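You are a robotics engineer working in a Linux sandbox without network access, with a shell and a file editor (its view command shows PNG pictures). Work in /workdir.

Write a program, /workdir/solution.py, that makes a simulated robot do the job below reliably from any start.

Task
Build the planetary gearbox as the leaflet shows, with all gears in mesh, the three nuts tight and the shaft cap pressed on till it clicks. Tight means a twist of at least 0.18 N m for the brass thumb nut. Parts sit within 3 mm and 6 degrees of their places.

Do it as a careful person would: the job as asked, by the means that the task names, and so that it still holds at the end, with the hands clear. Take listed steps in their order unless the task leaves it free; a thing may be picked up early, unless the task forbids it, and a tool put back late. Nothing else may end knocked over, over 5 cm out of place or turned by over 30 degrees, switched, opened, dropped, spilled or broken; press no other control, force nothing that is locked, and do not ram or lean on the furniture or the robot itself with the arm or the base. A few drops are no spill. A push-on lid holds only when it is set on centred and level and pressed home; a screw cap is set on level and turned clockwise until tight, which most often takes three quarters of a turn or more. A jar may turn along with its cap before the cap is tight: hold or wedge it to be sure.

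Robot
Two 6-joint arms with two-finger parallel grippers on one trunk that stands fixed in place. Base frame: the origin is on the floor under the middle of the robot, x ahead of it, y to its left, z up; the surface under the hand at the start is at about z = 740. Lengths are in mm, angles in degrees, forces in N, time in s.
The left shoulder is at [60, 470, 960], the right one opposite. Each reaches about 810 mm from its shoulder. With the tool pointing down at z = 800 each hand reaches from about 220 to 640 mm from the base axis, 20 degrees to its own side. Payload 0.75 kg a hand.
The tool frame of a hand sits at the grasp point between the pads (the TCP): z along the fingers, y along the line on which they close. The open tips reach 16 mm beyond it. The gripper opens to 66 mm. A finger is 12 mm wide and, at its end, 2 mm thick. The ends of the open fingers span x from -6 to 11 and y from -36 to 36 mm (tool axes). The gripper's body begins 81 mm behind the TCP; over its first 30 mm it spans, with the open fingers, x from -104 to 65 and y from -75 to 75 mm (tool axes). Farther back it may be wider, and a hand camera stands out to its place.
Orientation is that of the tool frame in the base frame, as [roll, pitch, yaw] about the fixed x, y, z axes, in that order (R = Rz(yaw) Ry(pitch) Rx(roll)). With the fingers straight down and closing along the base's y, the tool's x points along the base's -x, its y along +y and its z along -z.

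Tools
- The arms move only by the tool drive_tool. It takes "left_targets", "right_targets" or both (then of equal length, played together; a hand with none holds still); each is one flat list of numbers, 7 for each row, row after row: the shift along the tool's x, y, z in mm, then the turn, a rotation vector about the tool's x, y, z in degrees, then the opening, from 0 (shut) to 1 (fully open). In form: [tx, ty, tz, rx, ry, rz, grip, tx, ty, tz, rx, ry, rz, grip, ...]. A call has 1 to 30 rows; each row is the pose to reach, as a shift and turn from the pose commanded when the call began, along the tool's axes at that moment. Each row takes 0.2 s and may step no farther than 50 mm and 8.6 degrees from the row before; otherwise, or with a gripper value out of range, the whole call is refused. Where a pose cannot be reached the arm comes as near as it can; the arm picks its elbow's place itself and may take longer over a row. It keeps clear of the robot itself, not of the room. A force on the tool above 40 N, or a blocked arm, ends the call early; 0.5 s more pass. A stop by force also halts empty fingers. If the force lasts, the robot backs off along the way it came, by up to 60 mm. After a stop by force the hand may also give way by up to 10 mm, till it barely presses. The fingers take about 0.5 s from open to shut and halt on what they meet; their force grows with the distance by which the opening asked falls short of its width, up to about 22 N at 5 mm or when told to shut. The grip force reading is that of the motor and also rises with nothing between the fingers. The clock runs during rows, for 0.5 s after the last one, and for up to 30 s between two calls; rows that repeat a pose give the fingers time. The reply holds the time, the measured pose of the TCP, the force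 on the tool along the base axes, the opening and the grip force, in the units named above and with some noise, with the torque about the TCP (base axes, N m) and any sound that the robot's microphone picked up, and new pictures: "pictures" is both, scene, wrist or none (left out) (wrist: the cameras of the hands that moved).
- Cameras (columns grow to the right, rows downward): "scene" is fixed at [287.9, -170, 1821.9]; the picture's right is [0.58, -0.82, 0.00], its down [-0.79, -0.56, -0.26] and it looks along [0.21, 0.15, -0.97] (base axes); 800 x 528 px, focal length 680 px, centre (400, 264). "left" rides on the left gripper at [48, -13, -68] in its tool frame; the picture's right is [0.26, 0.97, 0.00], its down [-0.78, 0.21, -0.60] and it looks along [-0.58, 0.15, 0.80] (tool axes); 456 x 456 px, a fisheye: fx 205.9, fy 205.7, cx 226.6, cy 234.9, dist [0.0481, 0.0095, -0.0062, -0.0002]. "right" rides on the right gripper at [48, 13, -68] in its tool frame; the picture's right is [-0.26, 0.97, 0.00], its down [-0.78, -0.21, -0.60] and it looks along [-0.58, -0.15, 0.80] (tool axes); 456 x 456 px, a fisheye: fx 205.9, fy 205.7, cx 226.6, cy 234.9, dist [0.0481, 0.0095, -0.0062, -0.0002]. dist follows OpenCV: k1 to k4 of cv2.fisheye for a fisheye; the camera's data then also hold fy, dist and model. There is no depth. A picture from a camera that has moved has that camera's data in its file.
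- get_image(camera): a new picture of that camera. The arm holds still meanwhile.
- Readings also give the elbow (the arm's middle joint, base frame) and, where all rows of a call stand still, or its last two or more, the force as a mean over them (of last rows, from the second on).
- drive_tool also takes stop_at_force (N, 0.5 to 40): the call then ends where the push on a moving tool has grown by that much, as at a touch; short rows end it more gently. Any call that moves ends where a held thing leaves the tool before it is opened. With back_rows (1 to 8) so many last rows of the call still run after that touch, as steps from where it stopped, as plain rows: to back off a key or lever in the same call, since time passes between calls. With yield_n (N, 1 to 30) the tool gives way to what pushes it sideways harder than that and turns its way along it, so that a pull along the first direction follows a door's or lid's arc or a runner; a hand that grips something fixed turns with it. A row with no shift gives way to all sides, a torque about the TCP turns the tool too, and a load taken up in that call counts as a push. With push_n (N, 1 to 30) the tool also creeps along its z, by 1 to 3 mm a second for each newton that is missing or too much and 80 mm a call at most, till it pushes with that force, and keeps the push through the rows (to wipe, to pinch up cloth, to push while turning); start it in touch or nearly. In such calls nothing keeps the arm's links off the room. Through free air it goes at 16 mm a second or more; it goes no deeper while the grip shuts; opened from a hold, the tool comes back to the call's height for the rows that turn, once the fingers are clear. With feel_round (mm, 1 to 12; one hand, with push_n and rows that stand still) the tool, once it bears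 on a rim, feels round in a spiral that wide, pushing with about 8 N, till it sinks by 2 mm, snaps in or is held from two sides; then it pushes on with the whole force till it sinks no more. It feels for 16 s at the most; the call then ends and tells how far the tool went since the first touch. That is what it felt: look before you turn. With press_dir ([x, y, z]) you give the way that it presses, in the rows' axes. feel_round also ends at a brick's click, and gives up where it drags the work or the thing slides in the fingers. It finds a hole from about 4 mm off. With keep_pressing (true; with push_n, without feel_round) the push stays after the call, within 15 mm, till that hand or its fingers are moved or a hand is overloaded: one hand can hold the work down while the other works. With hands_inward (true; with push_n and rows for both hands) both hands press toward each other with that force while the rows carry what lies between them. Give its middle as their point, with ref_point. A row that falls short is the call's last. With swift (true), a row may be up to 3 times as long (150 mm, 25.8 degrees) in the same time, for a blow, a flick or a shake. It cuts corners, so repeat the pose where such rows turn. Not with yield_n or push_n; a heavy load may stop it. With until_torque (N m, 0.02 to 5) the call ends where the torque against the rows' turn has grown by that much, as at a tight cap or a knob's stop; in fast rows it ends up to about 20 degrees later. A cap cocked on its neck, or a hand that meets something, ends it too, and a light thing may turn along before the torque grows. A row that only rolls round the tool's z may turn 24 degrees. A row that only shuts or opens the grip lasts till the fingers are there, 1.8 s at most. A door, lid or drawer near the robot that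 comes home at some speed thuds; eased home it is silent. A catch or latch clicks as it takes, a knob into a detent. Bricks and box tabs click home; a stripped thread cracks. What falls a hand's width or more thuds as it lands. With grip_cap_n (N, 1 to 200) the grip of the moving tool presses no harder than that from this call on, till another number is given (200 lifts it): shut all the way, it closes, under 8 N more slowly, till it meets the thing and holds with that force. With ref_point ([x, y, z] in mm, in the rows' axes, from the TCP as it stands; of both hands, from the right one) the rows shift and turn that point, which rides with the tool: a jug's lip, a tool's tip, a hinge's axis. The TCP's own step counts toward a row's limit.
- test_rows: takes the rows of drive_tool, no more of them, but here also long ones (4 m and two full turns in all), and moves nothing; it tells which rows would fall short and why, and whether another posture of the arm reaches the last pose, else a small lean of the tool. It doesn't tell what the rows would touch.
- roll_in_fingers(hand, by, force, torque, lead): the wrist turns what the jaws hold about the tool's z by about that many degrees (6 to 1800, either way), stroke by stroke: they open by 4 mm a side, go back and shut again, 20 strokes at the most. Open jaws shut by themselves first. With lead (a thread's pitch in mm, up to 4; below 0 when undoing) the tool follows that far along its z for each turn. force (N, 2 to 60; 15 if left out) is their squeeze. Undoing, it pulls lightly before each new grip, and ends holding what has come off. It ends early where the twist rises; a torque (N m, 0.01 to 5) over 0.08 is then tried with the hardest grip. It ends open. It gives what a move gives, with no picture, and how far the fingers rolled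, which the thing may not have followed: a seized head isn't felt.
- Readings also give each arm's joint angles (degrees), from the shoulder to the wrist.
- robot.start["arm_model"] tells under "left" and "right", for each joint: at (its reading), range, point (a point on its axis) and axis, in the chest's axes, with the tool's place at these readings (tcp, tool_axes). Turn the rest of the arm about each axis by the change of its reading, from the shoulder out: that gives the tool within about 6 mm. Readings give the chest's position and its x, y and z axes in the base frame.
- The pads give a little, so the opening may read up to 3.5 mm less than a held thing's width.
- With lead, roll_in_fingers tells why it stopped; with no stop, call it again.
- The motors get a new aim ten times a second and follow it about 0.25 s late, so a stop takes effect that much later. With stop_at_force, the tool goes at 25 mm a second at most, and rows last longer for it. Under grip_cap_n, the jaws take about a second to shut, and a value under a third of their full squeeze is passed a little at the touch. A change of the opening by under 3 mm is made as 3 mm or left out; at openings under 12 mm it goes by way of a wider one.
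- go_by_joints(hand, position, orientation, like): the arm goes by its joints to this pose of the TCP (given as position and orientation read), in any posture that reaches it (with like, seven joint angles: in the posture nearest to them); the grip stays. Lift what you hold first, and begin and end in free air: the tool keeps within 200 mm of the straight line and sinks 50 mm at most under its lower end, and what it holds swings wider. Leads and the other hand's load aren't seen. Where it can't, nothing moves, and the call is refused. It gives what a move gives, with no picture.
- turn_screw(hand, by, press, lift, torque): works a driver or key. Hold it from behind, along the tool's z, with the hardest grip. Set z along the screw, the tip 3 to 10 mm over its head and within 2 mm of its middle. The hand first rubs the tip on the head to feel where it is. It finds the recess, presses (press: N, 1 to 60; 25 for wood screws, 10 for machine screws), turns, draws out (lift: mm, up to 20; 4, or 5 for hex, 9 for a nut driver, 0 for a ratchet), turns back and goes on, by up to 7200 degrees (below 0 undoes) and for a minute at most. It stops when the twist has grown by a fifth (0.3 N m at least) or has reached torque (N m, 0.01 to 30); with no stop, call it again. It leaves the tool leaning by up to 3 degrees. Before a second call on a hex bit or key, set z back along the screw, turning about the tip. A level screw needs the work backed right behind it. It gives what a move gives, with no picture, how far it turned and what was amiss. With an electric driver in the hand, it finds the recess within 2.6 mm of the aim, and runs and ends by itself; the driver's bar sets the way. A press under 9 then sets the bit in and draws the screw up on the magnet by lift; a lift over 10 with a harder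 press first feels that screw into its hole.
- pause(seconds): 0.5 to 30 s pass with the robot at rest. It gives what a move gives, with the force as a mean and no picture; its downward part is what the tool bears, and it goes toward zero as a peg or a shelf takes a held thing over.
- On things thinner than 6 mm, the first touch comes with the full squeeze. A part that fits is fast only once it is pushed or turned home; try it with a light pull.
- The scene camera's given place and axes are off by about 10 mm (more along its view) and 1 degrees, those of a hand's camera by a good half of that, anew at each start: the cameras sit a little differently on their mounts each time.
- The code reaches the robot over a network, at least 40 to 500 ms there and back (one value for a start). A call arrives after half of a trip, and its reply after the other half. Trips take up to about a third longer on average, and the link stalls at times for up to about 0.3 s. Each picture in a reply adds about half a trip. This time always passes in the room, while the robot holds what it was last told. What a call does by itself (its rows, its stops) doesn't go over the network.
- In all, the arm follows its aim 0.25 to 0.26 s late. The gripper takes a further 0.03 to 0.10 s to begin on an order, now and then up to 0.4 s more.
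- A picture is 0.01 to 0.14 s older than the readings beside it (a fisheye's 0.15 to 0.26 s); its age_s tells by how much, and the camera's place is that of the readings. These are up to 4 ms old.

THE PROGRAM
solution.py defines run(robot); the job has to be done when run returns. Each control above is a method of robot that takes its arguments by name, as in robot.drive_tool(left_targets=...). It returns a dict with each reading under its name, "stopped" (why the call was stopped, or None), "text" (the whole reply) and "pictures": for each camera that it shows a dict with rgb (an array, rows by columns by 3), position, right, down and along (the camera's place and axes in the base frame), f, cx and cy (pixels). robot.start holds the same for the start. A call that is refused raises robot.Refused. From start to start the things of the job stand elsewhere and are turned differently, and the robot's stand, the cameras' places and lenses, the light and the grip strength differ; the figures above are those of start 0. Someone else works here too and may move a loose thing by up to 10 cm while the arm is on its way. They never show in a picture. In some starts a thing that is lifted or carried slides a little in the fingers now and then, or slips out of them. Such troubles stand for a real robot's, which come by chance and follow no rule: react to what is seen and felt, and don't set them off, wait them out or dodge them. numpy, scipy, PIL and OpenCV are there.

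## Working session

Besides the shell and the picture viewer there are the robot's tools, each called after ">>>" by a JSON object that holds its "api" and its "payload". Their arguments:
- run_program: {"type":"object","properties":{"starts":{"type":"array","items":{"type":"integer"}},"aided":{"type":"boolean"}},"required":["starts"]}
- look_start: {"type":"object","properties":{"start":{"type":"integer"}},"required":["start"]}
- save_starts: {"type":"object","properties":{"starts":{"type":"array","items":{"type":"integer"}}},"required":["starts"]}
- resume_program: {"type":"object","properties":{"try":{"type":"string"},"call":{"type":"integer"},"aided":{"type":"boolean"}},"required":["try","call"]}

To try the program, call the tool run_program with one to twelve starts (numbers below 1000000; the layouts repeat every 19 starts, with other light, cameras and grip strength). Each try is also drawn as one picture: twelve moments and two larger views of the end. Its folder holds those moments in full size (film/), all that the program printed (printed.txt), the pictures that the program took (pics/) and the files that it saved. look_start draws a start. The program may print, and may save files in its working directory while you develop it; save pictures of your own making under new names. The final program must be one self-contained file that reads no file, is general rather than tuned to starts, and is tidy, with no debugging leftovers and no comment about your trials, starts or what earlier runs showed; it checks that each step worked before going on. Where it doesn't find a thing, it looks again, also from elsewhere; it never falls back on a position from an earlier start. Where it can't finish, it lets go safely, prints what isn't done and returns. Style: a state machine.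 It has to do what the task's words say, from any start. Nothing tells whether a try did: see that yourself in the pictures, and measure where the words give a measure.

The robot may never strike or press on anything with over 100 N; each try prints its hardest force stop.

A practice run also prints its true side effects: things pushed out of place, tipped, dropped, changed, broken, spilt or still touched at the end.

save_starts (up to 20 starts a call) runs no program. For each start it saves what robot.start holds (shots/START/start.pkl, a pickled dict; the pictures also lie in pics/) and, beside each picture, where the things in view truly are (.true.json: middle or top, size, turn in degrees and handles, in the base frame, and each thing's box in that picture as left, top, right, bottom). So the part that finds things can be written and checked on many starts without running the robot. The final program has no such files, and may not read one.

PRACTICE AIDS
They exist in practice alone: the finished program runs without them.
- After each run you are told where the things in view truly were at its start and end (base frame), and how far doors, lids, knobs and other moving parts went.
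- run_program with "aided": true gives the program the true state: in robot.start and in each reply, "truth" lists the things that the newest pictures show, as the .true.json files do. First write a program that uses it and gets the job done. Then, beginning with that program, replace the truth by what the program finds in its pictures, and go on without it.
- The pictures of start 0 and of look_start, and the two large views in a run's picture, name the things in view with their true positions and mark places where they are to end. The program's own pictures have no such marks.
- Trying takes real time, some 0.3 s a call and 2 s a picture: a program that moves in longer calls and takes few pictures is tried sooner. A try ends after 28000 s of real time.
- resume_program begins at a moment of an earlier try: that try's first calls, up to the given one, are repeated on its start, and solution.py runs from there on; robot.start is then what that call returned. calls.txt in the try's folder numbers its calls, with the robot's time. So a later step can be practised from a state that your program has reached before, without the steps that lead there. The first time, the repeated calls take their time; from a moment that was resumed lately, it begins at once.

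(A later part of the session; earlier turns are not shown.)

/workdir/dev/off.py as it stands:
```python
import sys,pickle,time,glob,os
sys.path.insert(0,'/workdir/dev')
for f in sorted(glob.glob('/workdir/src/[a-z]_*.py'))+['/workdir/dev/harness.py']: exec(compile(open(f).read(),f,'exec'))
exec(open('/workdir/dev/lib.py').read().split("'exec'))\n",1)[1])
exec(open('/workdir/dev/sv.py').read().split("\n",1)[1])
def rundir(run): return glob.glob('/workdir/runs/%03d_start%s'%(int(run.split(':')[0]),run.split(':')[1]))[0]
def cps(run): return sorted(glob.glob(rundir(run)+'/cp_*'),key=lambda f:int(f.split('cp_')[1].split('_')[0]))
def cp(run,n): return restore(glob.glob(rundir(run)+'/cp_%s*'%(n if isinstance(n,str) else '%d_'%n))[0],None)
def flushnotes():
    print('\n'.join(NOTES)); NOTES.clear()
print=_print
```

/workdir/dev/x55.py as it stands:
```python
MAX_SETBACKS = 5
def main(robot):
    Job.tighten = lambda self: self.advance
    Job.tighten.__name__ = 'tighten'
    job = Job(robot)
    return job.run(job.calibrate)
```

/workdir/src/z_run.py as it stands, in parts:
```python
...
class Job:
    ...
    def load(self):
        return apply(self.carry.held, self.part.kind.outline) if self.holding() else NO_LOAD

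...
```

>>> {"api": "run_program", "payload": {"starts": [38,39,41,43,44,46,47,49,50,51,54,55], "aided": true}}

```text
start 38: the program ran to its end; ended at 1512 s after 793 calls; force stops 0; side effects: none; picture: runs/055_start38/film.png
truly, at the start (base frame, mm): steel dowel middle [430.0, 150.0, 763.0], turned -90.0 degrees; planet gear middle [440.0, 395.0, 759.0], turned -90.0 degrees; steel dowel middle [488.0, 150.0, 763.0], turned -90.0 degrees; planet gear middle [445.0, 207.0, 755.0], turned -16.0 degrees; steel dowel middle [546.0, 150.0, 763.0], turned -90.0 degrees; planet gear middle [376.0, 145.0, 753.0], turned 53.0 degrees; blue bearing middle [510.0, 400.0, 757.0], turned -90.0 degrees; blue bearing middle [510.0, 340.0, 757.0], turned -90.0 degrees; blue bearing middle [510.0, 280.0, 757.0], turned -90.0 degrees; blue bearing middle [510.0, 220.0, 757.0], turned -90.0 degrees; sun gear middle [640.0, 210.0, 780.0], turned -90.0 degrees; ring gear middle [645.0, 360.0, 760.0], turned 148.0 degrees; three-armed cover middle [601.0, -320.0, 761.0], turned -90.0 degrees; hand crank middle [686.0, -87.0, 765.0], turned 92.0 degrees; brass thumb nut middle [435.0, -140.0, 758.0], turned -90.0 degrees; brass thumb nut middle [435.0, -205.0, 758.0], turned -90.0 degrees
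truly, at the end (base frame, mm): steel dowel middle [505.0, -22.0, 775.0], turned -109.0 degrees; planet gear middle [504.0, -22.0, 778.0], turned -52.0 degrees; steel dowel middle [506.0, 40.0, 775.0], turned -128.0 degrees; planet gear middle [506.0, 40.0, 778.0], turned -11.0 degrees; steel dowel middle [559.0, 8.0, 775.0], turned -123.0 degrees; planet gear middle [560.0, 8.0, 778.0], turned 29.0 degrees; sun gear middle [523.0, 9.0, 792.0], turned -102.0 degrees; ring gear middle [523.0, 9.0, 778.0], turned 92.0 degrees; three-armed cover middle [533.0, -8.0, 797.0], turned 29.0 degrees; hand crank middle [487.0, -103.0, 765.0], turned 120.0 degrees; brass thumb nut middle [562.0, 73.0, 815.0], turned -120.0 degrees; brass thumb nut middle [449.0, 10.0, 815.0], turned -105.0 degrees; brass thumb nut middle [560.0, -57.0, 815.0], turned 85.0 degrees; shaft cap middle [441.0, -441.0, 751.0], turned 38.0 degrees; gearbox base middle [524.0, 9.0, 779.0], turned -91.0 degrees; gearbox kit board middle [545.0, 10.0, 752.0], turned -90.0 degrees
[' 793 == locate 16 right t 1511.8'] 6 setbacks calls 793 real 1285 cpu 106

start 39: the program ran to its end; ended at 1954 s after 963 calls; force stops 0; side effects: none; picture: runs/055_start39/film.png
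truly, at the start (base frame, mm): steel dowel middle [480.0, 150.0, 763.0], turned -90.0 degrees; planet gear middle [490.0, 395.0, 759.0], turned -90.0 degrees; steel dowel middle [538.0, 150.0, 763.0], turned -90.0 degrees; planet gear middle [490.0, 320.0, 759.0], turned -90.0 degrees; steel dowel middle [596.0, 150.0, 763.0], turned -90.0 degrees; planet gear middle [416.0, 164.0, 751.0], turned -126.0 degrees; blue bearing middle [560.0, 400.0, 757.0], turned -90.0 degrees; blue bearing middle [560.0, 340.0, 757.0], turned -90.0 degrees; blue bearing middle [560.0, 280.0, 757.0], turned -90.0 degrees; blue bearing middle [560.0, 220.0, 757.0], turned -90.0 degrees; sun gear middle [690.0, 210.0, 780.0], turned -90.0 degrees; ring gear middle [753.0, 345.0, 757.0], turned -35.0 degrees; three-armed cover middle [651.0, -320.0, 761.0], turned -90.0 degrees; hand crank middle [685.0, -159.0, 765.0], turned -90.0 degrees; brass thumb nut middle [485.0, -140.0, 758.0], turned -90.0 degrees; brass thumb nut middle [485.0, -205.0, 758.0], turned -90.0 degrees
truly, at the end (base frame, mm): steel dowel middle [557.0, -21.0, 775.0], turned 174.0 degrees; planet gear middle [557.0, -21.0, 778.0], turned -174.0 degrees; steel dowel middle [557.0, 42.0, 775.0], turned -87.0 degrees; planet gear middle [558.0, 42.0, 778.0], turned -92.0 degrees; steel dowel middle [611.0, 11.0, 775.0], turned 112.0 degrees; planet gear middle [612.0, 10.0, 778.0], turned 149.0 degrees; sun gear middle [576.0, 10.0, 792.0], turned -99.0 degrees; ring gear middle [575.0, 11.0, 778.0], turned -68.0 degrees; three-armed cover middle [557.0, 11.0, 797.0], turned -89.0 degrees; hand crank middle [591.0, -1.0, 820.0], turned -38.0 degrees; brass thumb nut middle [612.0, 76.0, 815.0], turned -83.0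 degrees; brass thumb nut middle [500.0, 10.0, 815.0], turned -82.0 degrees; brass thumb nut middle [613.0, -54.0, 815.0], turned -43.0 degrees; shaft cap middle [576.0, 10.0, 822.0], turned 132.0 degrees
[' 963 == report 18 right t 1953.6'] 2 setbacks calls 963 real 1794 cpu 152

start 41: the program ran to its end; ended at 1868 s after 935 calls; force stops 0; side effects: none; picture: runs/055_start41/film.png
truly, at the start (base frame, mm): steel dowel middle [430.0, 150.0, 763.0], turned -90.0 degrees; planet gear middle [440.0, 395.0, 759.0], turned -90.0 degrees; steel dowel middle [488.0, 150.0, 763.0], turned -90.0 degrees; planet gear middle [335.0, 147.0, 747.0], turned -75.0 degrees; steel dowel middle [546.0, 150.0, 763.0], turned -90.0 degrees; planet gear middle [456.0, 281.0, 755.0], turned -14.0 degrees; blue bearing middle [510.0, 400.0, 757.0], turned -90.0 degrees; blue bearing middle [510.0, 340.0, 757.0], turned -90.0 degrees; blue bearing middle [510.0, 280.0, 757.0], turned -90.0 degrees; blue bearing middle [510.0, 220.0, 757.0], turned -90.0 degrees; sun gear middle [640.0, 210.0, 780.0], turned -90.0 degrees; ring gear middle [657.0, 432.0, 755.0], turned 92.0 degrees; three-armed cover middle [601.0, -320.0, 761.0], turned -90.0 degrees; hand crank middle [635.0, -159.0, 765.0], turned -90.0 degrees; brass thumb nut middle [435.0, -140.0, 758.0], turned -90.0 degrees; brass thumb nut middle [435.0, -205.0, 758.0], turned -90.0 degrees
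truly, at the end (base frame, mm): steel dowel middle [505.0, -21.0, 775.0], turned -99.0 degrees; planet gear middle [505.0, -21.0, 778.0], turned -35.0 degrees; steel dowel middle [505.0, 41.0, 775.0], turned 154.0 degrees; planet gear middle [505.0, 42.0, 778.0], turned -16.0 degrees; steel dowel middle [559.0, 10.0, 775.0], turned -160.0 degrees; planet gear middle [559.0, 10.0, 778.0], turned -77.0 degrees; sun gear middle [522.0, 9.0, 792.0], turned -116.0 degrees; ring gear middle [523.0, 10.0, 778.0], turned 57.0 degrees; three-armed cover middle [503.0, 10.0, 797.0], turned -90.0 degrees; hand crank middle [513.0, -9.0, 819.0], turned -116.0 degrees; brass thumb nut middle [560.0, 75.0, 815.0], turned -110.0 degrees; brass thumb nut middle [448.0, 10.0, 815.0], turned -86.0 degrees; brass thumb nut middle [561.0, -55.0, 815.0], turned 58.0 degrees; shaft cap middle [521.0, 8.0, 823.0], turned 77.0 degrees
[' 935 == report 18 right t 1868.1'] 4 setbacks calls 935 real 1642 cpu 118

start 43: the program ran to its end; ended at 1510 s after 837 calls; force stops 0; side effects: none; picture: runs/055_start43/film.png
truly, at the start (base frame, mm): steel dowel middle [430.0, 250.0, 763.0], turned -90.0 degrees; planet gear middle [440.0, 495.0, 759.0], turned -90.0 degrees; steel dowel middle [488.0, 250.0, 763.0], turned -90.0 degrees; planet gear middle [348.0, 281.0, 747.0], turned 170.0 degrees; steel dowel middle [546.0, 250.0, 763.0], turned -90.0 degrees; planet gear middle [435.0, 302.0, 755.0], turned 7.0 degrees; blue bearing middle [510.0, 500.0, 757.0], turned -90.0 degrees; blue bearing middle [510.0, 440.0, 757.0], turned -90.0 degrees; blue bearing middle [510.0, 380.0, 757.0], turned -90.0 degrees; blue bearing middle [510.0, 320.0, 757.0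], turned -90.0 degrees; sun gear middle [640.0, 310.0, 780.0], turned -90.0 degrees; ring gear middle [707.0, 452.0, 756.0], turned -176.0 degrees; three-armed cover middle [601.0, -220.0, 761.0], turned -90.0 degrees; hand crank middle [635.0, -58.0, 765.0], turned -90.0 degrees; brass thumb nut middle [359.0, -144.0, 747.0], turned -61.0 degrees; brass thumb nut middle [435.0, -105.0, 758.0], turned -90.0 degrees
truly, at the end (base frame, mm): steel dowel middle [507.0, 77.0, 775.0], turned -123.0 degrees; planet gear middle [508.0, 77.0, 778.0], turned -160.0 degrees; steel dowel middle [506.0, 140.0, 775.0], turned 86.0 degrees; planet gear middle [506.0, 140.0, 778.0], turned -140.0 degrees; steel dowel middle [561.0, 109.0, 775.0], turned -103.0 degrees; planet gear middle [561.0, 110.0, 778.0], turned -41.0 degrees; sun gear middle [525.0, 109.0, 792.0], turned -105.0 degrees; ring gear middle [525.0, 108.0, 778.0], turned 104.0 degrees; three-armed cover middle [535.0, 92.0, 797.0], turned 30.0 degrees; hand crank middle [538.0, 96.0, 820.0], turned -45.0 degrees; brass thumb nut middle [450.0, 108.0, 815.0], turned -175.0 degrees; brass thumb nut middle [562.0, 174.0, 815.0], turned -100.0 degrees; brass thumb nut middle [563.0, 44.0, 815.0], turned -70.0 degrees; shaft cap middle [525.0, 109.0, 822.0], turned 118.0 degrees; gearbox base middle [525.0, 109.0, 779.0], turned -90.0 degrees
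[' 837 == report 18 left t 1510.2'] 0 setbacks calls 837 real 1301 cpu 122

start 44: the program ran to its end; ended at 17 s after 12 calls; force stops 2, the hardest at 40 N; side effects: none; picture: runs/055_start44/film.png
truly, at the start (base frame, mm): steel dowel middle [480.0, 100.0, 763.0], turned -90.0 degrees; planet gear middle [436.0, 60.0, 755.0], turned -7.0 degrees; steel dowel middle [538.0, 100.0, 763.0], turned -90.0 degrees; planet gear middle [490.0, 270.0, 759.0], turned -90.0 degrees; steel dowel middle [596.0, 100.0, 763.0], turned -90.0 degrees; planet gear middle [425.0, 136.0, 752.0], turned -165.0 degrees; blue bearing middle [560.0, 350.0, 757.0], turned -90.0 degrees; blue bearing middle [560.0, 290.0, 757.0], turned -90.0 degrees; blue bearing middle [560.0, 230.0, 757.0], turned -90.0 degrees; blue bearing middle [560.0, 170.0, 757.0], turned -90.0 degrees; sun gear middle [690.0, 160.0, 780.0], turned -90.0 degrees; ring gear middle [756.0, 325.0, 755.0], turned -177.0 degrees; three-armed cover middle [651.0, -370.0, 761.0], turned -90.0 degrees; hand crank middle [685.0, -209.0, 765.0], turned -90.0 degrees; brass thumb nut middle [485.0, -190.0, 758.0], turned -90.0 degrees; brass thumb nut middle [485.0, -255.0, 758.0], turned -90.0 degrees
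truly, at the end (base frame, mm): steel dowel middle [480.0, 100.0, 763.0], turned -90.0 degrees; planet gear middle [436.0, 60.0, 755.0], turned -7.0 degrees; steel dowel middle [538.0, 100.0, 763.0], turned -90.0 degrees; planet gear middle [490.0, 270.0, 759.0], turned -90.0 degrees; steel dowel middle [596.0, 100.0, 763.0], turned -90.0 degrees; planet gear middle [425.0, 136.0, 752.0], turned -165.0 degrees; blue bearing middle [560.0, 350.0, 757.0], turned -90.0 degrees; blue bearing middle [560.0, 290.0, 757.0], turned -90.0 degrees; blue bearing middle [560.0, 230.0, 757.0], turned -90.0 degrees; blue bearing middle [560.0, 170.0, 757.0], turned -90.0 degrees; sun gear middle [690.0, 160.0, 780.0], turned -90.0 degrees; ring gear middle [756.0, 325.0, 755.0], turned -177.0 degrees; three-armed cover middle [651.0, -370.0, 761.0], turned -90.0 degrees; hand crank middle [685.0, -209.0, 765.0], turned -90.0 degrees; brass thumb nut middle [485.0, -190.0, 758.0], turned -90.0 degrees; brass thumb nut middle [485.0, -255.0, 758.0], turned -90.0 degrees
['  12 == recover 0 None t 16.8'] 6 setbacks calls 12 real 7 cpu 1

start 46: the program ran to its end; ended at 2160 s after 1024 calls; force stops 0; side effects: none; picture: runs/055_start46/film.png
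truly, at the start (base frame, mm): steel dowel middle [430.0, 150.0, 763.0], turned -90.0 degrees; planet gear middle [440.0, 395.0, 759.0], turned -90.0 degrees; steel dowel middle [488.0, 150.0, 763.0], turned -90.0 degrees; planet gear middle [360.0, 152.0, 747.0], turned 81.0 degrees; steel dowel middle [546.0, 150.0, 763.0], turned -90.0 degrees; planet gear middle [440.0, 245.0, 759.0], turned -90.0 degrees; blue bearing middle [510.0, 400.0, 757.0], turned -90.0 degrees; blue bearing middle [510.0, 340.0, 757.0], turned -90.0 degrees; blue bearing middle [510.0, 280.0, 757.0], turned -90.0 degrees; blue bearing middle [510.0, 220.0, 757.0], turned -90.0 degrees; sun gear middle [640.0, 210.0, 780.0], turned -90.0 degrees; ring gear middle [697.0, 341.0, 757.0], turned -82.0 degrees; three-armed cover middle [601.0, -320.0, 761.0], turned -90.0 degrees; hand crank middle [695.0, -106.0, 765.0], turned 94.0 degrees; brass thumb nut middle [435.0, -140.0, 758.0], turned -90.0 degrees; brass thumb nut middle [435.0, -205.0, 758.0], turned -90.0 degrees
truly, at the end (base frame, mm): steel dowel middle [505.0, -21.0, 775.0], turned -75.0 degrees; planet gear middle [505.0, -21.0, 778.0], turned -56.0 degrees; steel dowel middle [504.0, 41.0, 775.0], turned -147.0 degrees; planet gear middle [504.0, 41.0, 778.0], turned 122.0 degrees; steel dowel middle [558.0, 11.0, 775.0], turned -133.0 degrees; planet gear middle [559.0, 11.0, 778.0], turned -136.0 degrees; sun gear middle [522.0, 10.0, 792.0], turned -91.0 degrees; ring gear middle [523.0, 10.0, 778.0], turned -122.0 degrees; three-armed cover middle [503.0, 10.0, 797.0], turned -88.0 degrees; hand crank middle [505.0, 0.0, 820.0], turned -151.0 degrees; brass thumb nut middle [558.0, 76.0, 815.0], turned -114.0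 degrees; brass thumb nut middle [447.0, 8.0, 815.0], turned -110.0 degrees; brass thumb nut middle [562.0, -54.0, 815.0], turned -154.0 degrees; shaft cap middle [522.0, 10.0, 822.0], turned 102.0 degrees
['1024 == report 18 right t 2159.5'] 6 setbacks calls 1024 real 1886 cpu 124

start 47: the program ran to its end; ended at 1542 s after 849 calls; force stops 0; side effects: none; picture: runs/055_start47/film.png
truly, at the start (base frame, mm): steel dowel middle [430.0, 150.0, 763.0], turned -90.0 degrees; planet gear middle [440.0, 395.0, 759.0], turned -90.0 degrees; steel dowel middle [488.0, 150.0, 763.0], turned -90.0 degrees; planet gear middle [440.0, 320.0, 759.0], turned -90.0 degrees; steel dowel middle [546.0, 150.0, 763.0], turned -90.0 degrees; planet gear middle [345.0, 167.0, 747.0], turned 145.0 degrees; blue bearing middle [510.0, 400.0, 757.0], turned -90.0 degrees; blue bearing middle [510.0, 340.0, 757.0], turned -90.0 degrees; blue bearing middle [510.0, 280.0, 757.0], turned -90.0 degrees; blue bearing middle [510.0, 220.0, 757.0], turned -90.0 degrees; sun gear middle [640.0, 210.0, 780.0], turned -90.0 degrees; ring gear middle [624.0, 368.0, 760.0], turned 30.0 degrees; three-armed cover middle [601.0, -320.0, 761.0], turned -90.0 degrees; hand crank middle [635.0, -159.0, 765.0], turned -90.0 degrees; brass thumb nut middle [435.0, -140.0, 758.0], turned -90.0 degrees; brass thumb nut middle [435.0, -205.0, 758.0], turned -90.0 degrees
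truly, at the end (base frame, mm): steel dowel middle [505.0, -21.0, 775.0], turned -128.0 degrees; planet gear middle [504.0, -21.0, 778.0], turned -41.0 degrees; steel dowel middle [504.0, 41.0, 775.0], turned -84.0 degrees; planet gear middle [504.0, 42.0, 778.0], turned -85.0 degrees; steel dowel middle [558.0, 11.0, 775.0], turned 166.0 degrees; planet gear middle [558.0, 11.0, 778.0], turned 56.0 degrees; sun gear middle [522.0, 10.0, 792.0], turned -105.0 degrees; ring gear middle [523.0, 10.0, 778.0], turned -4.0 degrees; three-armed cover middle [503.0, 10.0, 797.0], turned -89.0 degrees; hand crank middle [518.0, -10.0, 819.0], turned -103.0 degrees; brass thumb nut middle [558.0, 76.0, 815.0], turned -76.0 degrees; brass thumb nut middle [447.0, 9.0, 815.0], turned -103.0 degrees; brass thumb nut middle [560.0, -54.0, 815.0], turned -36.0 degrees; shaft cap middle [541.0, 35.0, 809.0], turned -41.0 degrees; gearbox base middle [522.0, 10.0, 779.0], turned -89.0 degrees; gearbox kit board middle [545.0, 10.0, 752.0], turned -90.0 degrees
[' 849 == survey 17 right t 1542.1'] 6 setbacks calls 849 real 1474 cpu 102

start 49: the program ran to its end; ended at 1224 s after 741 calls; force stops 0; side effects: none; picture: runs/055_start49/film.png
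truly, at the start (base frame, mm): steel dowel middle [430.0, 250.0, 763.0], turned -90.0 degrees; planet gear middle [440.0, 495.0, 759.0], turned -90.0 degrees; planet gear middle [440.0, 420.0, 759.0], turned -90.0 degrees; steel dowel middle [670.0, 164.0, 763.0], turned -108.0 degrees; planet gear middle [351.0, 251.0, 747.0], turned 58.0 degrees; blue bearing middle [510.0, 500.0, 757.0], turned -90.0 degrees; blue bearing middle [510.0, 440.0, 757.0], turned -90.0 degrees; blue bearing middle [510.0, 380.0, 757.0], turned -90.0 degrees; blue bearing middle [510.0, 320.0, 757.0], turned -90.0 degrees; sun gear middle [640.0, 310.0, 780.0], turned -90.0 degrees; ring gear middle [695.0, 462.0, 757.0], turned -59.0 degrees; three-armed cover middle [601.0, -220.0, 761.0], turned -90.0 degrees; hand crank middle [635.0, -59.0, 765.0], turned -90.0 degrees; brass thumb nut middle [435.0, -149.0, 755.0], turned -2.0 degrees; brass thumb nut middle [435.0, -105.0, 758.0], turned -90.0 degrees; brass thumb nut middle [437.0, -211.0, 755.0], turned 133.0 degrees
truly, at the end (base frame, mm): planet gear middle [455.0, -3.0, 755.0], turned -104.0 degrees; planet gear middle [507.0, 141.0, 778.0], turned -72.0 degrees; planet gear middle [561.0, 109.0, 778.0], turned 51.0 degrees; blue bearing middle [507.0, 78.0, 775.0], turned -165.0 degrees; sun gear middle [525.0, 109.0, 792.0], turned -139.0 degrees; ring gear middle [697.0, 463.0, 757.0], turned -58.0 degrees; three-armed cover middle [601.0, -220.0, 761.0], turned -90.0 degrees; hand crank middle [635.0, -59.0, 765.0], turned -90.0 degrees; brass thumb nut middle [435.0, -149.0, 755.0], turned -2.0 degrees; brass thumb nut middle [435.0, -105.0, 758.0], turned -90.0 degrees; brass thumb nut middle [437.0, -211.0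, 755.0], turned 133.0 degrees; shaft cap middle [268.0, -170.0, 747.0], turned 39.0 degrees; gearbox base middle [525.0, 109.0, 779.0], turned -90.0 degrees; gearbox kit board middle [545.0, 110.0, 752.0], turned -90.0 degrees; gearbox leaflet middle [825.0, 110.0, 873.0], turned -90.0 degrees
[' 741 == locate 9 left t 1224.3'] 6 setbacks calls 741 real 1262 cpu 68

start 50: the program ran to its end; ended at 1631 s after 926 calls; force stops 0; side effects: none; picture: runs/055_start50/film.png
truly, at the start (base frame, mm): steel dowel middle [430.0, 150.0, 763.0], turned -90.0 degrees; planet gear middle [464.0, 412.0, 755.0], turned -93.0 degrees; steel dowel middle [488.0, 150.0, 763.0], turned -90.0 degrees; planet gear middle [357.0, 110.0, 747.0], turned 97.0 degrees; steel dowel middle [546.0, 150.0, 763.0], turned -90.0 degrees; planet gear middle [376.0, 188.0, 752.0], turned 115.0 degrees; blue bearing middle [510.0, 400.0, 757.0], turned -90.0 degrees; blue bearing middle [510.0, 340.0, 757.0], turned -90.0 degrees; blue bearing middle [510.0, 280.0, 757.0], turned -90.0 degrees; blue bearing middle [510.0, 220.0, 757.0], turned -90.0 degrees; sun gear middle [640.0, 210.0, 780.0], turned -90.0 degrees; ring gear middle [644.0, 410.0, 758.0], turned 162.0 degrees; three-armed cover middle [601.0, -320.0, 761.0], turned -90.0 degrees; hand crank middle [635.0, -159.0, 765.0], turned -90.0 degrees; brass thumb nut middle [371.0, -248.0, 747.0], turned -90.0 degrees; brass thumb nut middle [435.0, -205.0, 758.0], turned -90.0 degrees
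truly, at the end (base frame, mm): steel dowel middle [506.0, -19.0, 775.0], turned -177.0 degrees; planet gear middle [507.0, -19.0, 778.0], turned 176.0 degrees; steel dowel middle [505.0, 44.0, 775.0], turned 107.0 degrees; planet gear middle [560.0, 13.0, 778.0], turned 53.0 degrees; steel dowel middle [560.0, 13.0, 775.0], turned -167.0 degrees; planet gear middle [506.0, 44.0, 778.0], turned -168.0 degrees; sun gear middle [524.0, 12.0, 792.0], turned -102.0 degrees; ring gear middle [525.0, 13.0, 778.0], turned 102.0 degrees; three-armed cover middle [505.0, 12.0, 797.0], turned -89.0 degrees; hand crank middle [520.0, -7.0, 819.0], turned -102.0 degrees; brass thumb nut middle [449.0, 11.0, 815.0], turned 142.0 degrees; brass thumb nut middle [560.0, 78.0, 815.0], turned -50.0 degrees; brass thumb nut middle [562.0, -52.0, 815.0], turned -106.0 degrees; shaft cap middle [524.0, 11.0, 823.0], turned -120.0 degrees
[' 926 == report 18 right t 1631.4'] 3 setbacks calls 926 real 1582 cpu 107

start 51: the program ran to its end; ended at 1596 s after 894 calls; force stops 0; side effects: none; picture: runs/055_start51/film.png
truly, at the start (base frame, mm): steel dowel middle [430.0, 150.0, 763.0], turned -90.0 degrees; planet gear middle [440.0, 395.0, 759.0], turned -90.0 degrees; steel dowel middle [488.0, 150.0, 763.0], turned -90.0 degrees; planet gear middle [416.0, 194.0, 755.0], turned -178.0 degrees; steel dowel middle [546.0, 150.0, 763.0], turned -90.0 degrees; planet gear middle [333.0, 193.0, 747.0], turned 142.0 degrees; blue bearing middle [510.0, 400.0, 757.0], turned -90.0 degrees; blue bearing middle [510.0, 340.0, 757.0], turned -90.0 degrees; blue bearing middle [510.0, 280.0, 757.0], turned -90.0 degrees; blue bearing middle [510.0, 220.0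, 757.0], turned -90.0 degrees; sun gear middle [640.0, 210.0, 780.0], turned -90.0 degrees; ring gear middle [657.0, 318.0, 758.0], turned 80.0 degrees; three-armed cover middle [601.0, -320.0, 761.0], turned -90.0 degrees; hand crank middle [635.0, -159.0, 765.0], turned -90.0 degrees; brass thumb nut middle [435.0, -140.0, 758.0], turned -90.0 degrees; brass thumb nut middle [435.0, -205.0, 758.0], turned -90.0 degrees
truly, at the end (base frame, mm): steel dowel middle [507.0, -20.0, 775.0], turned -139.0 degrees; planet gear middle [506.0, -20.0, 778.0], turned -2.0 degrees; steel dowel middle [505.0, 42.0, 775.0], turned -115.0 degrees; planet gear middle [505.0, 42.0, 778.0], turned -21.0 degrees; steel dowel middle [560.0, 12.0, 775.0], turned -96.0 degrees; planet gear middle [560.0, 11.0, 778.0], turned 98.0 degrees; sun gear middle [523.0, 10.0, 792.0], turned -128.0 degrees; ring gear middle [524.0, 11.0, 778.0], turned 63.0 degrees; three-armed cover middle [504.0, 10.0, 797.0], turned -88.0 degrees; hand crank middle [510.0, -6.0, 819.0], turned -128.0 degrees; brass thumb nut middle [560.0, 77.0, 815.0], turned -84.0 degrees; brass thumb nut middle [449.0, 9.0, 815.0], turned -82.0 degrees; brass thumb nut middle [563.0, -53.0, 815.0], turned -152.0 degrees; shaft cap middle [521.0, 9.0, 823.0], turned 20.0 degrees
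[' 894 == report 18 right t 1596.0'] 5 setbacks calls 894 real 1495 cpu 112

start 54: the program ran to its end; ended at 1837 s after 1000 calls; force stops 0; side effects: none; picture: runs/055_start54/film.png
truly, at the start (base frame, mm): steel dowel middle [430.0, 250.0, 763.0], turned -90.0 degrees; planet gear middle [440.0, 495.0, 759.0], turned -90.0 degrees; steel dowel middle [488.0, 250.0, 763.0], turned -90.0 degrees; planet gear middle [440.0, 420.0, 759.0], turned -90.0 degrees; steel dowel middle [668.0, 149.0, 763.0], turned -88.0 degrees; planet gear middle [362.0, 239.0, 747.0], turned -6.0 degrees; blue bearing middle [510.0, 500.0, 757.0], turned -90.0 degrees; blue bearing middle [510.0, 440.0, 757.0], turned -90.0 degrees; blue bearing middle [510.0, 380.0, 757.0], turned -90.0 degrees; blue bearing middle [510.0, 320.0, 757.0], turned -90.0 degrees; sun gear middle [640.0, 310.0, 780.0], turned -90.0 degrees; ring gear middle [646.0, 430.0, 760.0], turned 25.0 degrees; three-armed cover middle [601.0, -220.0, 761.0], turned -90.0 degrees; hand crank middle [635.0, -59.0, 765.0], turned -90.0 degrees; brass thumb nut middle [435.0, -40.0, 758.0], turned -90.0 degrees; brass thumb nut middle [435.0, -105.0, 758.0], turned -90.0 degrees
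truly, at the end (base frame, mm): steel dowel middle [505.0, 80.0, 775.0], turned -152.0 degrees; planet gear middle [505.0, 79.0, 778.0], turned -152.0 degrees; steel dowel middle [506.0, 142.0, 775.0], turned -119.0 degrees; planet gear middle [505.0, 143.0, 778.0], turned -71.0 degrees; steel dowel middle [559.0, 111.0, 775.0], turned -169.0 degrees; planet gear middle [560.0, 111.0, 778.0], turned -151.0 degrees; sun gear middle [524.0, 111.0, 792.0], turned -120.0 degrees; ring gear middle [523.0, 111.0, 778.0], turned -27.0 degrees; three-armed cover middle [533.0, 95.0, 797.0], turned 30.0 degrees; hand crank middle [545.0, 112.0, 819.0], turned 0.0 degrees; brass thumb nut middle [561.0, 175.0, 815.0], turned -93.0 degrees; brass thumb nut middle [448.0, 111.0, 815.0], turned -58.0 degrees; brass thumb nut middle [561.0, 45.0, 815.0], turned 117.0 degrees; shaft cap middle [470.0, -325.0, 755.0], turned 93.0 degrees; gearbox base middle [523.0, 111.0, 779.0], turned -90.0 degrees; gearbox kit board middle [545.0, 110.0, 752.0], turned -90.0 degrees
['1000 == take 16 left t 1836.4'] 7 setbacks calls 1000 real 1728 cpu 141

start 55: the program ran to its end; ended at 617 s after 270 calls; force stops 0; side effects: none; picture: runs/055_start55/film.png
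truly, at the start (base frame, mm): steel dowel middle [430.0, 150.0, 763.0], turned -90.0 degrees; planet gear middle [339.0, 178.0, 747.0], turned 131.0 degrees; steel dowel middle [488.0, 150.0, 763.0], turned -90.0 degrees; planet gear middle [440.0, 320.0, 759.0], turned -90.0 degrees; steel dowel middle [546.0, 150.0, 763.0], turned -90.0 degrees; planet gear middle [436.0, 194.0, 755.0], turned -38.0 degrees; blue bearing middle [510.0, 340.0, 757.0], turned -90.0 degrees; blue bearing middle [510.0, 280.0, 757.0], turned -90.0 degrees; blue bearing middle [510.0, 220.0, 757.0], turned -90.0 degrees; sun gear middle [640.0, 210.0, 780.0], turned -90.0 degrees; ring gear middle [698.0, 342.0, 757.0], turned -170.0 degrees; three-armed cover middle [601.0, -320.0, 761.0], turned -90.0 degrees; hand crank middle [683.0, -89.0, 765.0], turned -92.0 degrees; brass thumb nut middle [377.0, -249.0, 751.0], turned 26.0 degrees; brass thumb nut middle [435.0, -205.0, 758.0], turned -90.0 degrees; brass thumb nut middle [434.0, -375.0, 755.0], turned -135.0 degrees
truly, at the end (base frame, mm): steel dowel middle [506.0, 42.0, 775.0], turned -87.0 degrees; planet gear middle [339.0, 178.0, 747.0], turned 131.0 degrees; steel dowel middle [560.0, 11.0, 775.0], turned -74.0 degrees; planet gear middle [440.0, 320.0, 759.0], turned -90.0 degrees; steel dowel middle [332.0, -109.0, 744.0], turned -177.0 degrees; planet gear middle [436.0, 194.0, 755.0], turned -38.0 degrees; blue bearing middle [510.0, 400.0, 757.0], turned -90.0 degrees; blue bearing middle [510.0, 340.0, 757.0], turned -90.0 degrees; blue bearing middle [510.0, 280.0, 757.0], turned -90.0 degrees; blue bearing middle [510.0, 220.0, 757.0], turned -90.0 degrees; sun gear middle [640.0, 210.0, 780.0], turned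 -90.0 degrees; ring gear middle [698.0, 342.0, 757.0], turned -170.0 degrees; three-armed cover middle [601.0, -320.0, 761.0], turned -90.0 degrees; hand crank middle [683.0, -89.0, 765.0], turned -92.0 degrees; brass thumb nut middle [377.0, -249.0, 750.0], turned 26.0 degrees; brass thumb nut middle [435.0, -205.0, 758.0], turned -90.0 degrees
[' 270 == search 2 left t 617.1'] 8 setbacks calls 270 real 467 cpu 49
```

```bash
cd /workdir; for d in runs/055_*; do echo "$d: $(grep '!!' $d/notes.txt | cut -c1-60 | tr '\n' ';')"; done
```

```text
runs/055_start38:  674 !! it cannot be seated as it is held; 734 !! it cannot be seated as it is held; 746 !! it had to be laid down once more; 782 !! it has shifted in the fingers; 782 !! it cannot be seated as it is held; 793 !! it had to be laid down once more;
runs/055_start39:  370 !! it has been moved; 558 !! it does not sit right;
runs/055_start41:  671 !! stopped in row 1 (right hand): the held thing left t; 798 !! it has shifted in the fingers; 798 !! it cannot be seated as it is held; 850 !! it does not sit right;
runs/055_start43: 
runs/055_start44:    1 !! stopped in row 6 (left hand): the arm was blocked;   4 !! stopped in row 3 (left hand): the arm was blocked (f;   7 !! stopped in row 3 (left hand): the arm was blocked (f;  10 !! stopped in row 3 (left hand): the arm was blocked (f;  11 !! stopped in row 4 (left hand): the force on the tool ;  12 !! stopped in row 4 (left hand): the force on the tool ;
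runs/055_start46:  396 !! it does not sit right; 445 !! it is not between the fingers; 450 !! it has been moved; 700 !! it is not in its seat; 743 !! it is not in its seat; 880 !! it cannot be seated as it is held;
runs/055_start47:  789 !! it does not sit right; 795 !! the fingers have not got it; 800 !! it is not in its seat; 807 !! it is not in its seat; 829 !! none is in sight; 849 !! none is in sight;
runs/055_start49:  435 !! it is not in its seat; 441 !! it is not in its seat; 520 !! it does not go in; 622 !! it does not go in; 730 !! it does not go in; 741 !! it had to be laid down once more;
runs/055_start50:  284 !! stopped in row 9 (left hand): the held thing left th; 293 !! it has been moved; 838 !! it does not sit right;
runs/055_start51:  411 !! it has shifted in the fingers; 411 !! it cannot be seated as it is held; 456 !! it does not sit right; 756 !! it does not sit right; 805 !! it does not sit right;
runs/055_start54:  432 !! it does not sit right; 815 !! it does not sit right; 855 !! it does not sit right; 885 !! it does not sit right; 918 !! it does not sit right; 970 !! it does not sit right;1000 !! it does not sit right;
runs/055_start55:   92 !! it does not go in; 104 !! its edges do not show clearly; 220 !! its edges do not show clearly; 226 !! its edges do not show clearly; 232 !! its edges do not show clearly; 257 !! its edges do not show clearly; 263 !! its edges do not show clearly; 270 !! its edges do not show clearly;
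```

```bash
cd /workdir; cd dev; python3 - <<'E'
from off import *
L=load('55:44')
for e in L[:4]:
    r=e['r']; print(e['n'],len(e['k'].get('left_targets',[]))//7, r['stopped'], r['left_position'], r['left_elbow'], r['left_force'], r['left_joint angles'], r['right_position'],r['right_elbow'],r['right_joint angles'])
im=cv2.imread(sorted(glob.glob('../runs/055_start44/film/*'))[0]); im2=cv2.imread(sorted(glob.glob('../runs/055_start44/film/*'))[3])
cv2.imwrite('../v/a.png',np.hstack([im,im2]))
E
cat ../runs/055_start44/calls.txt | head -3 | cut -c1-300
```

```text
1 22 stopped in row 6 (left hand): the arm was blocked; the commanded pose is now the measured one [342.8, 806.4, 966.2] [151.1, 582.9, 1229.0] [-1.2, 3.4, -1.0] [-51.4, 17.2, 0.0, 85.1, 3.0, 77.6, -13.6] [363.6, -205.3, 981.8] [146.0, -395.0, 1243.8] [41.1, 10.6, 0.0, 91.4, 0.0, 79.3, 40.8]
2 4 None [342.4, 807.4, 999.8] [148.9, 582.0, 1230.1] [-0.4, -1.4, -6.2] [-51.3, 16.7, 0.0, 79.3, 2.7, 84.5, -15.2] [363.7, -205.0, 981.8] [146.0, -395.0, 1243.8] [41.1, 10.6, 0.0, 91.4, 0.0, 79.3, 40.8]
3 0 None [342.2, 807.3, 1000.0] [148.9, 582.0, 1230.1] [2.0, 1.5, -6.2] [-51.3, 16.6, 0.0, 79.2, 2.7, 84.6, -15.2] [363.4, -205.6, 1014.4] [142.0, -398.3, 1246.1] [41.1, 9.6, 0.0, 86.5, 0.0, 85.3, 40.8]
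4 17 stopped in row 3 (left hand): the arm was blocked (forearm on something outside); the commanded pose is now the measured one [343.2, 803.9, 997.2] [147.0, 580.1, 1232.1] [-1.0, 1.4, -0.5] [-51.5, 16.1, 0.0, 80.7, 4.0, 83.4, -5.3] [363.1, -206.0, 1014.8] [142.1, -399.0, 1245.9] [41.1, 9.6, 0.0, 86.4, -0.1, 85.5, 40.8]
1 1.9 s drive_tool
2 3.3 s drive_tool
3 4.7 s drive_tool
```

View /workdir/v/a.png

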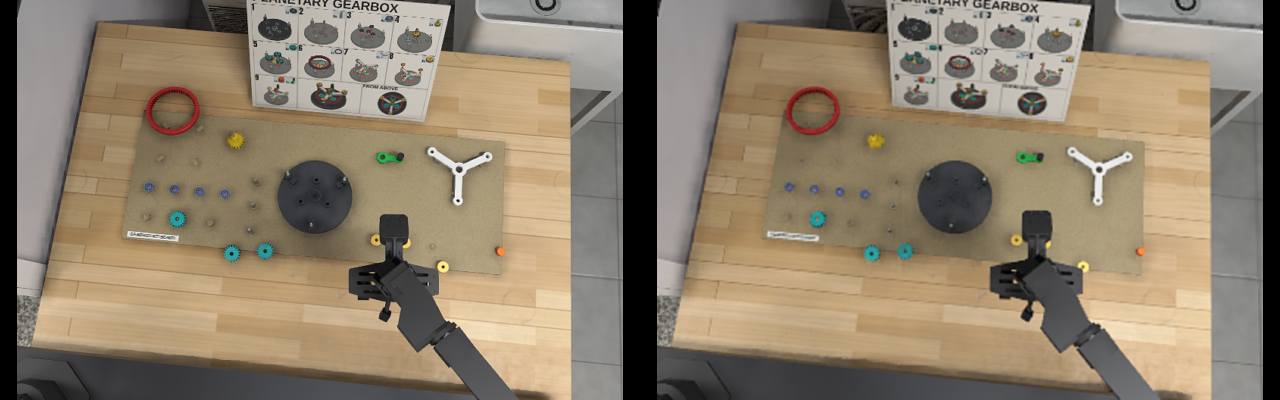

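```bash
cd /workdir && ls && wc -l src/*.py
```

```text
build.py
dev
nt.sh
old
pics
runs
shots
solution.py
src
start0
v
   158 src/a_geom.py
   348 src/b_vision.py
   260 src/c_parts.py
   342 src/d_arm.py
   161 src/e_plan.py
   166 src/f_survey.py
   201 src/g_work.py
   112 src/h_skills.py
   517 src/z_run.py
  2265 total
```

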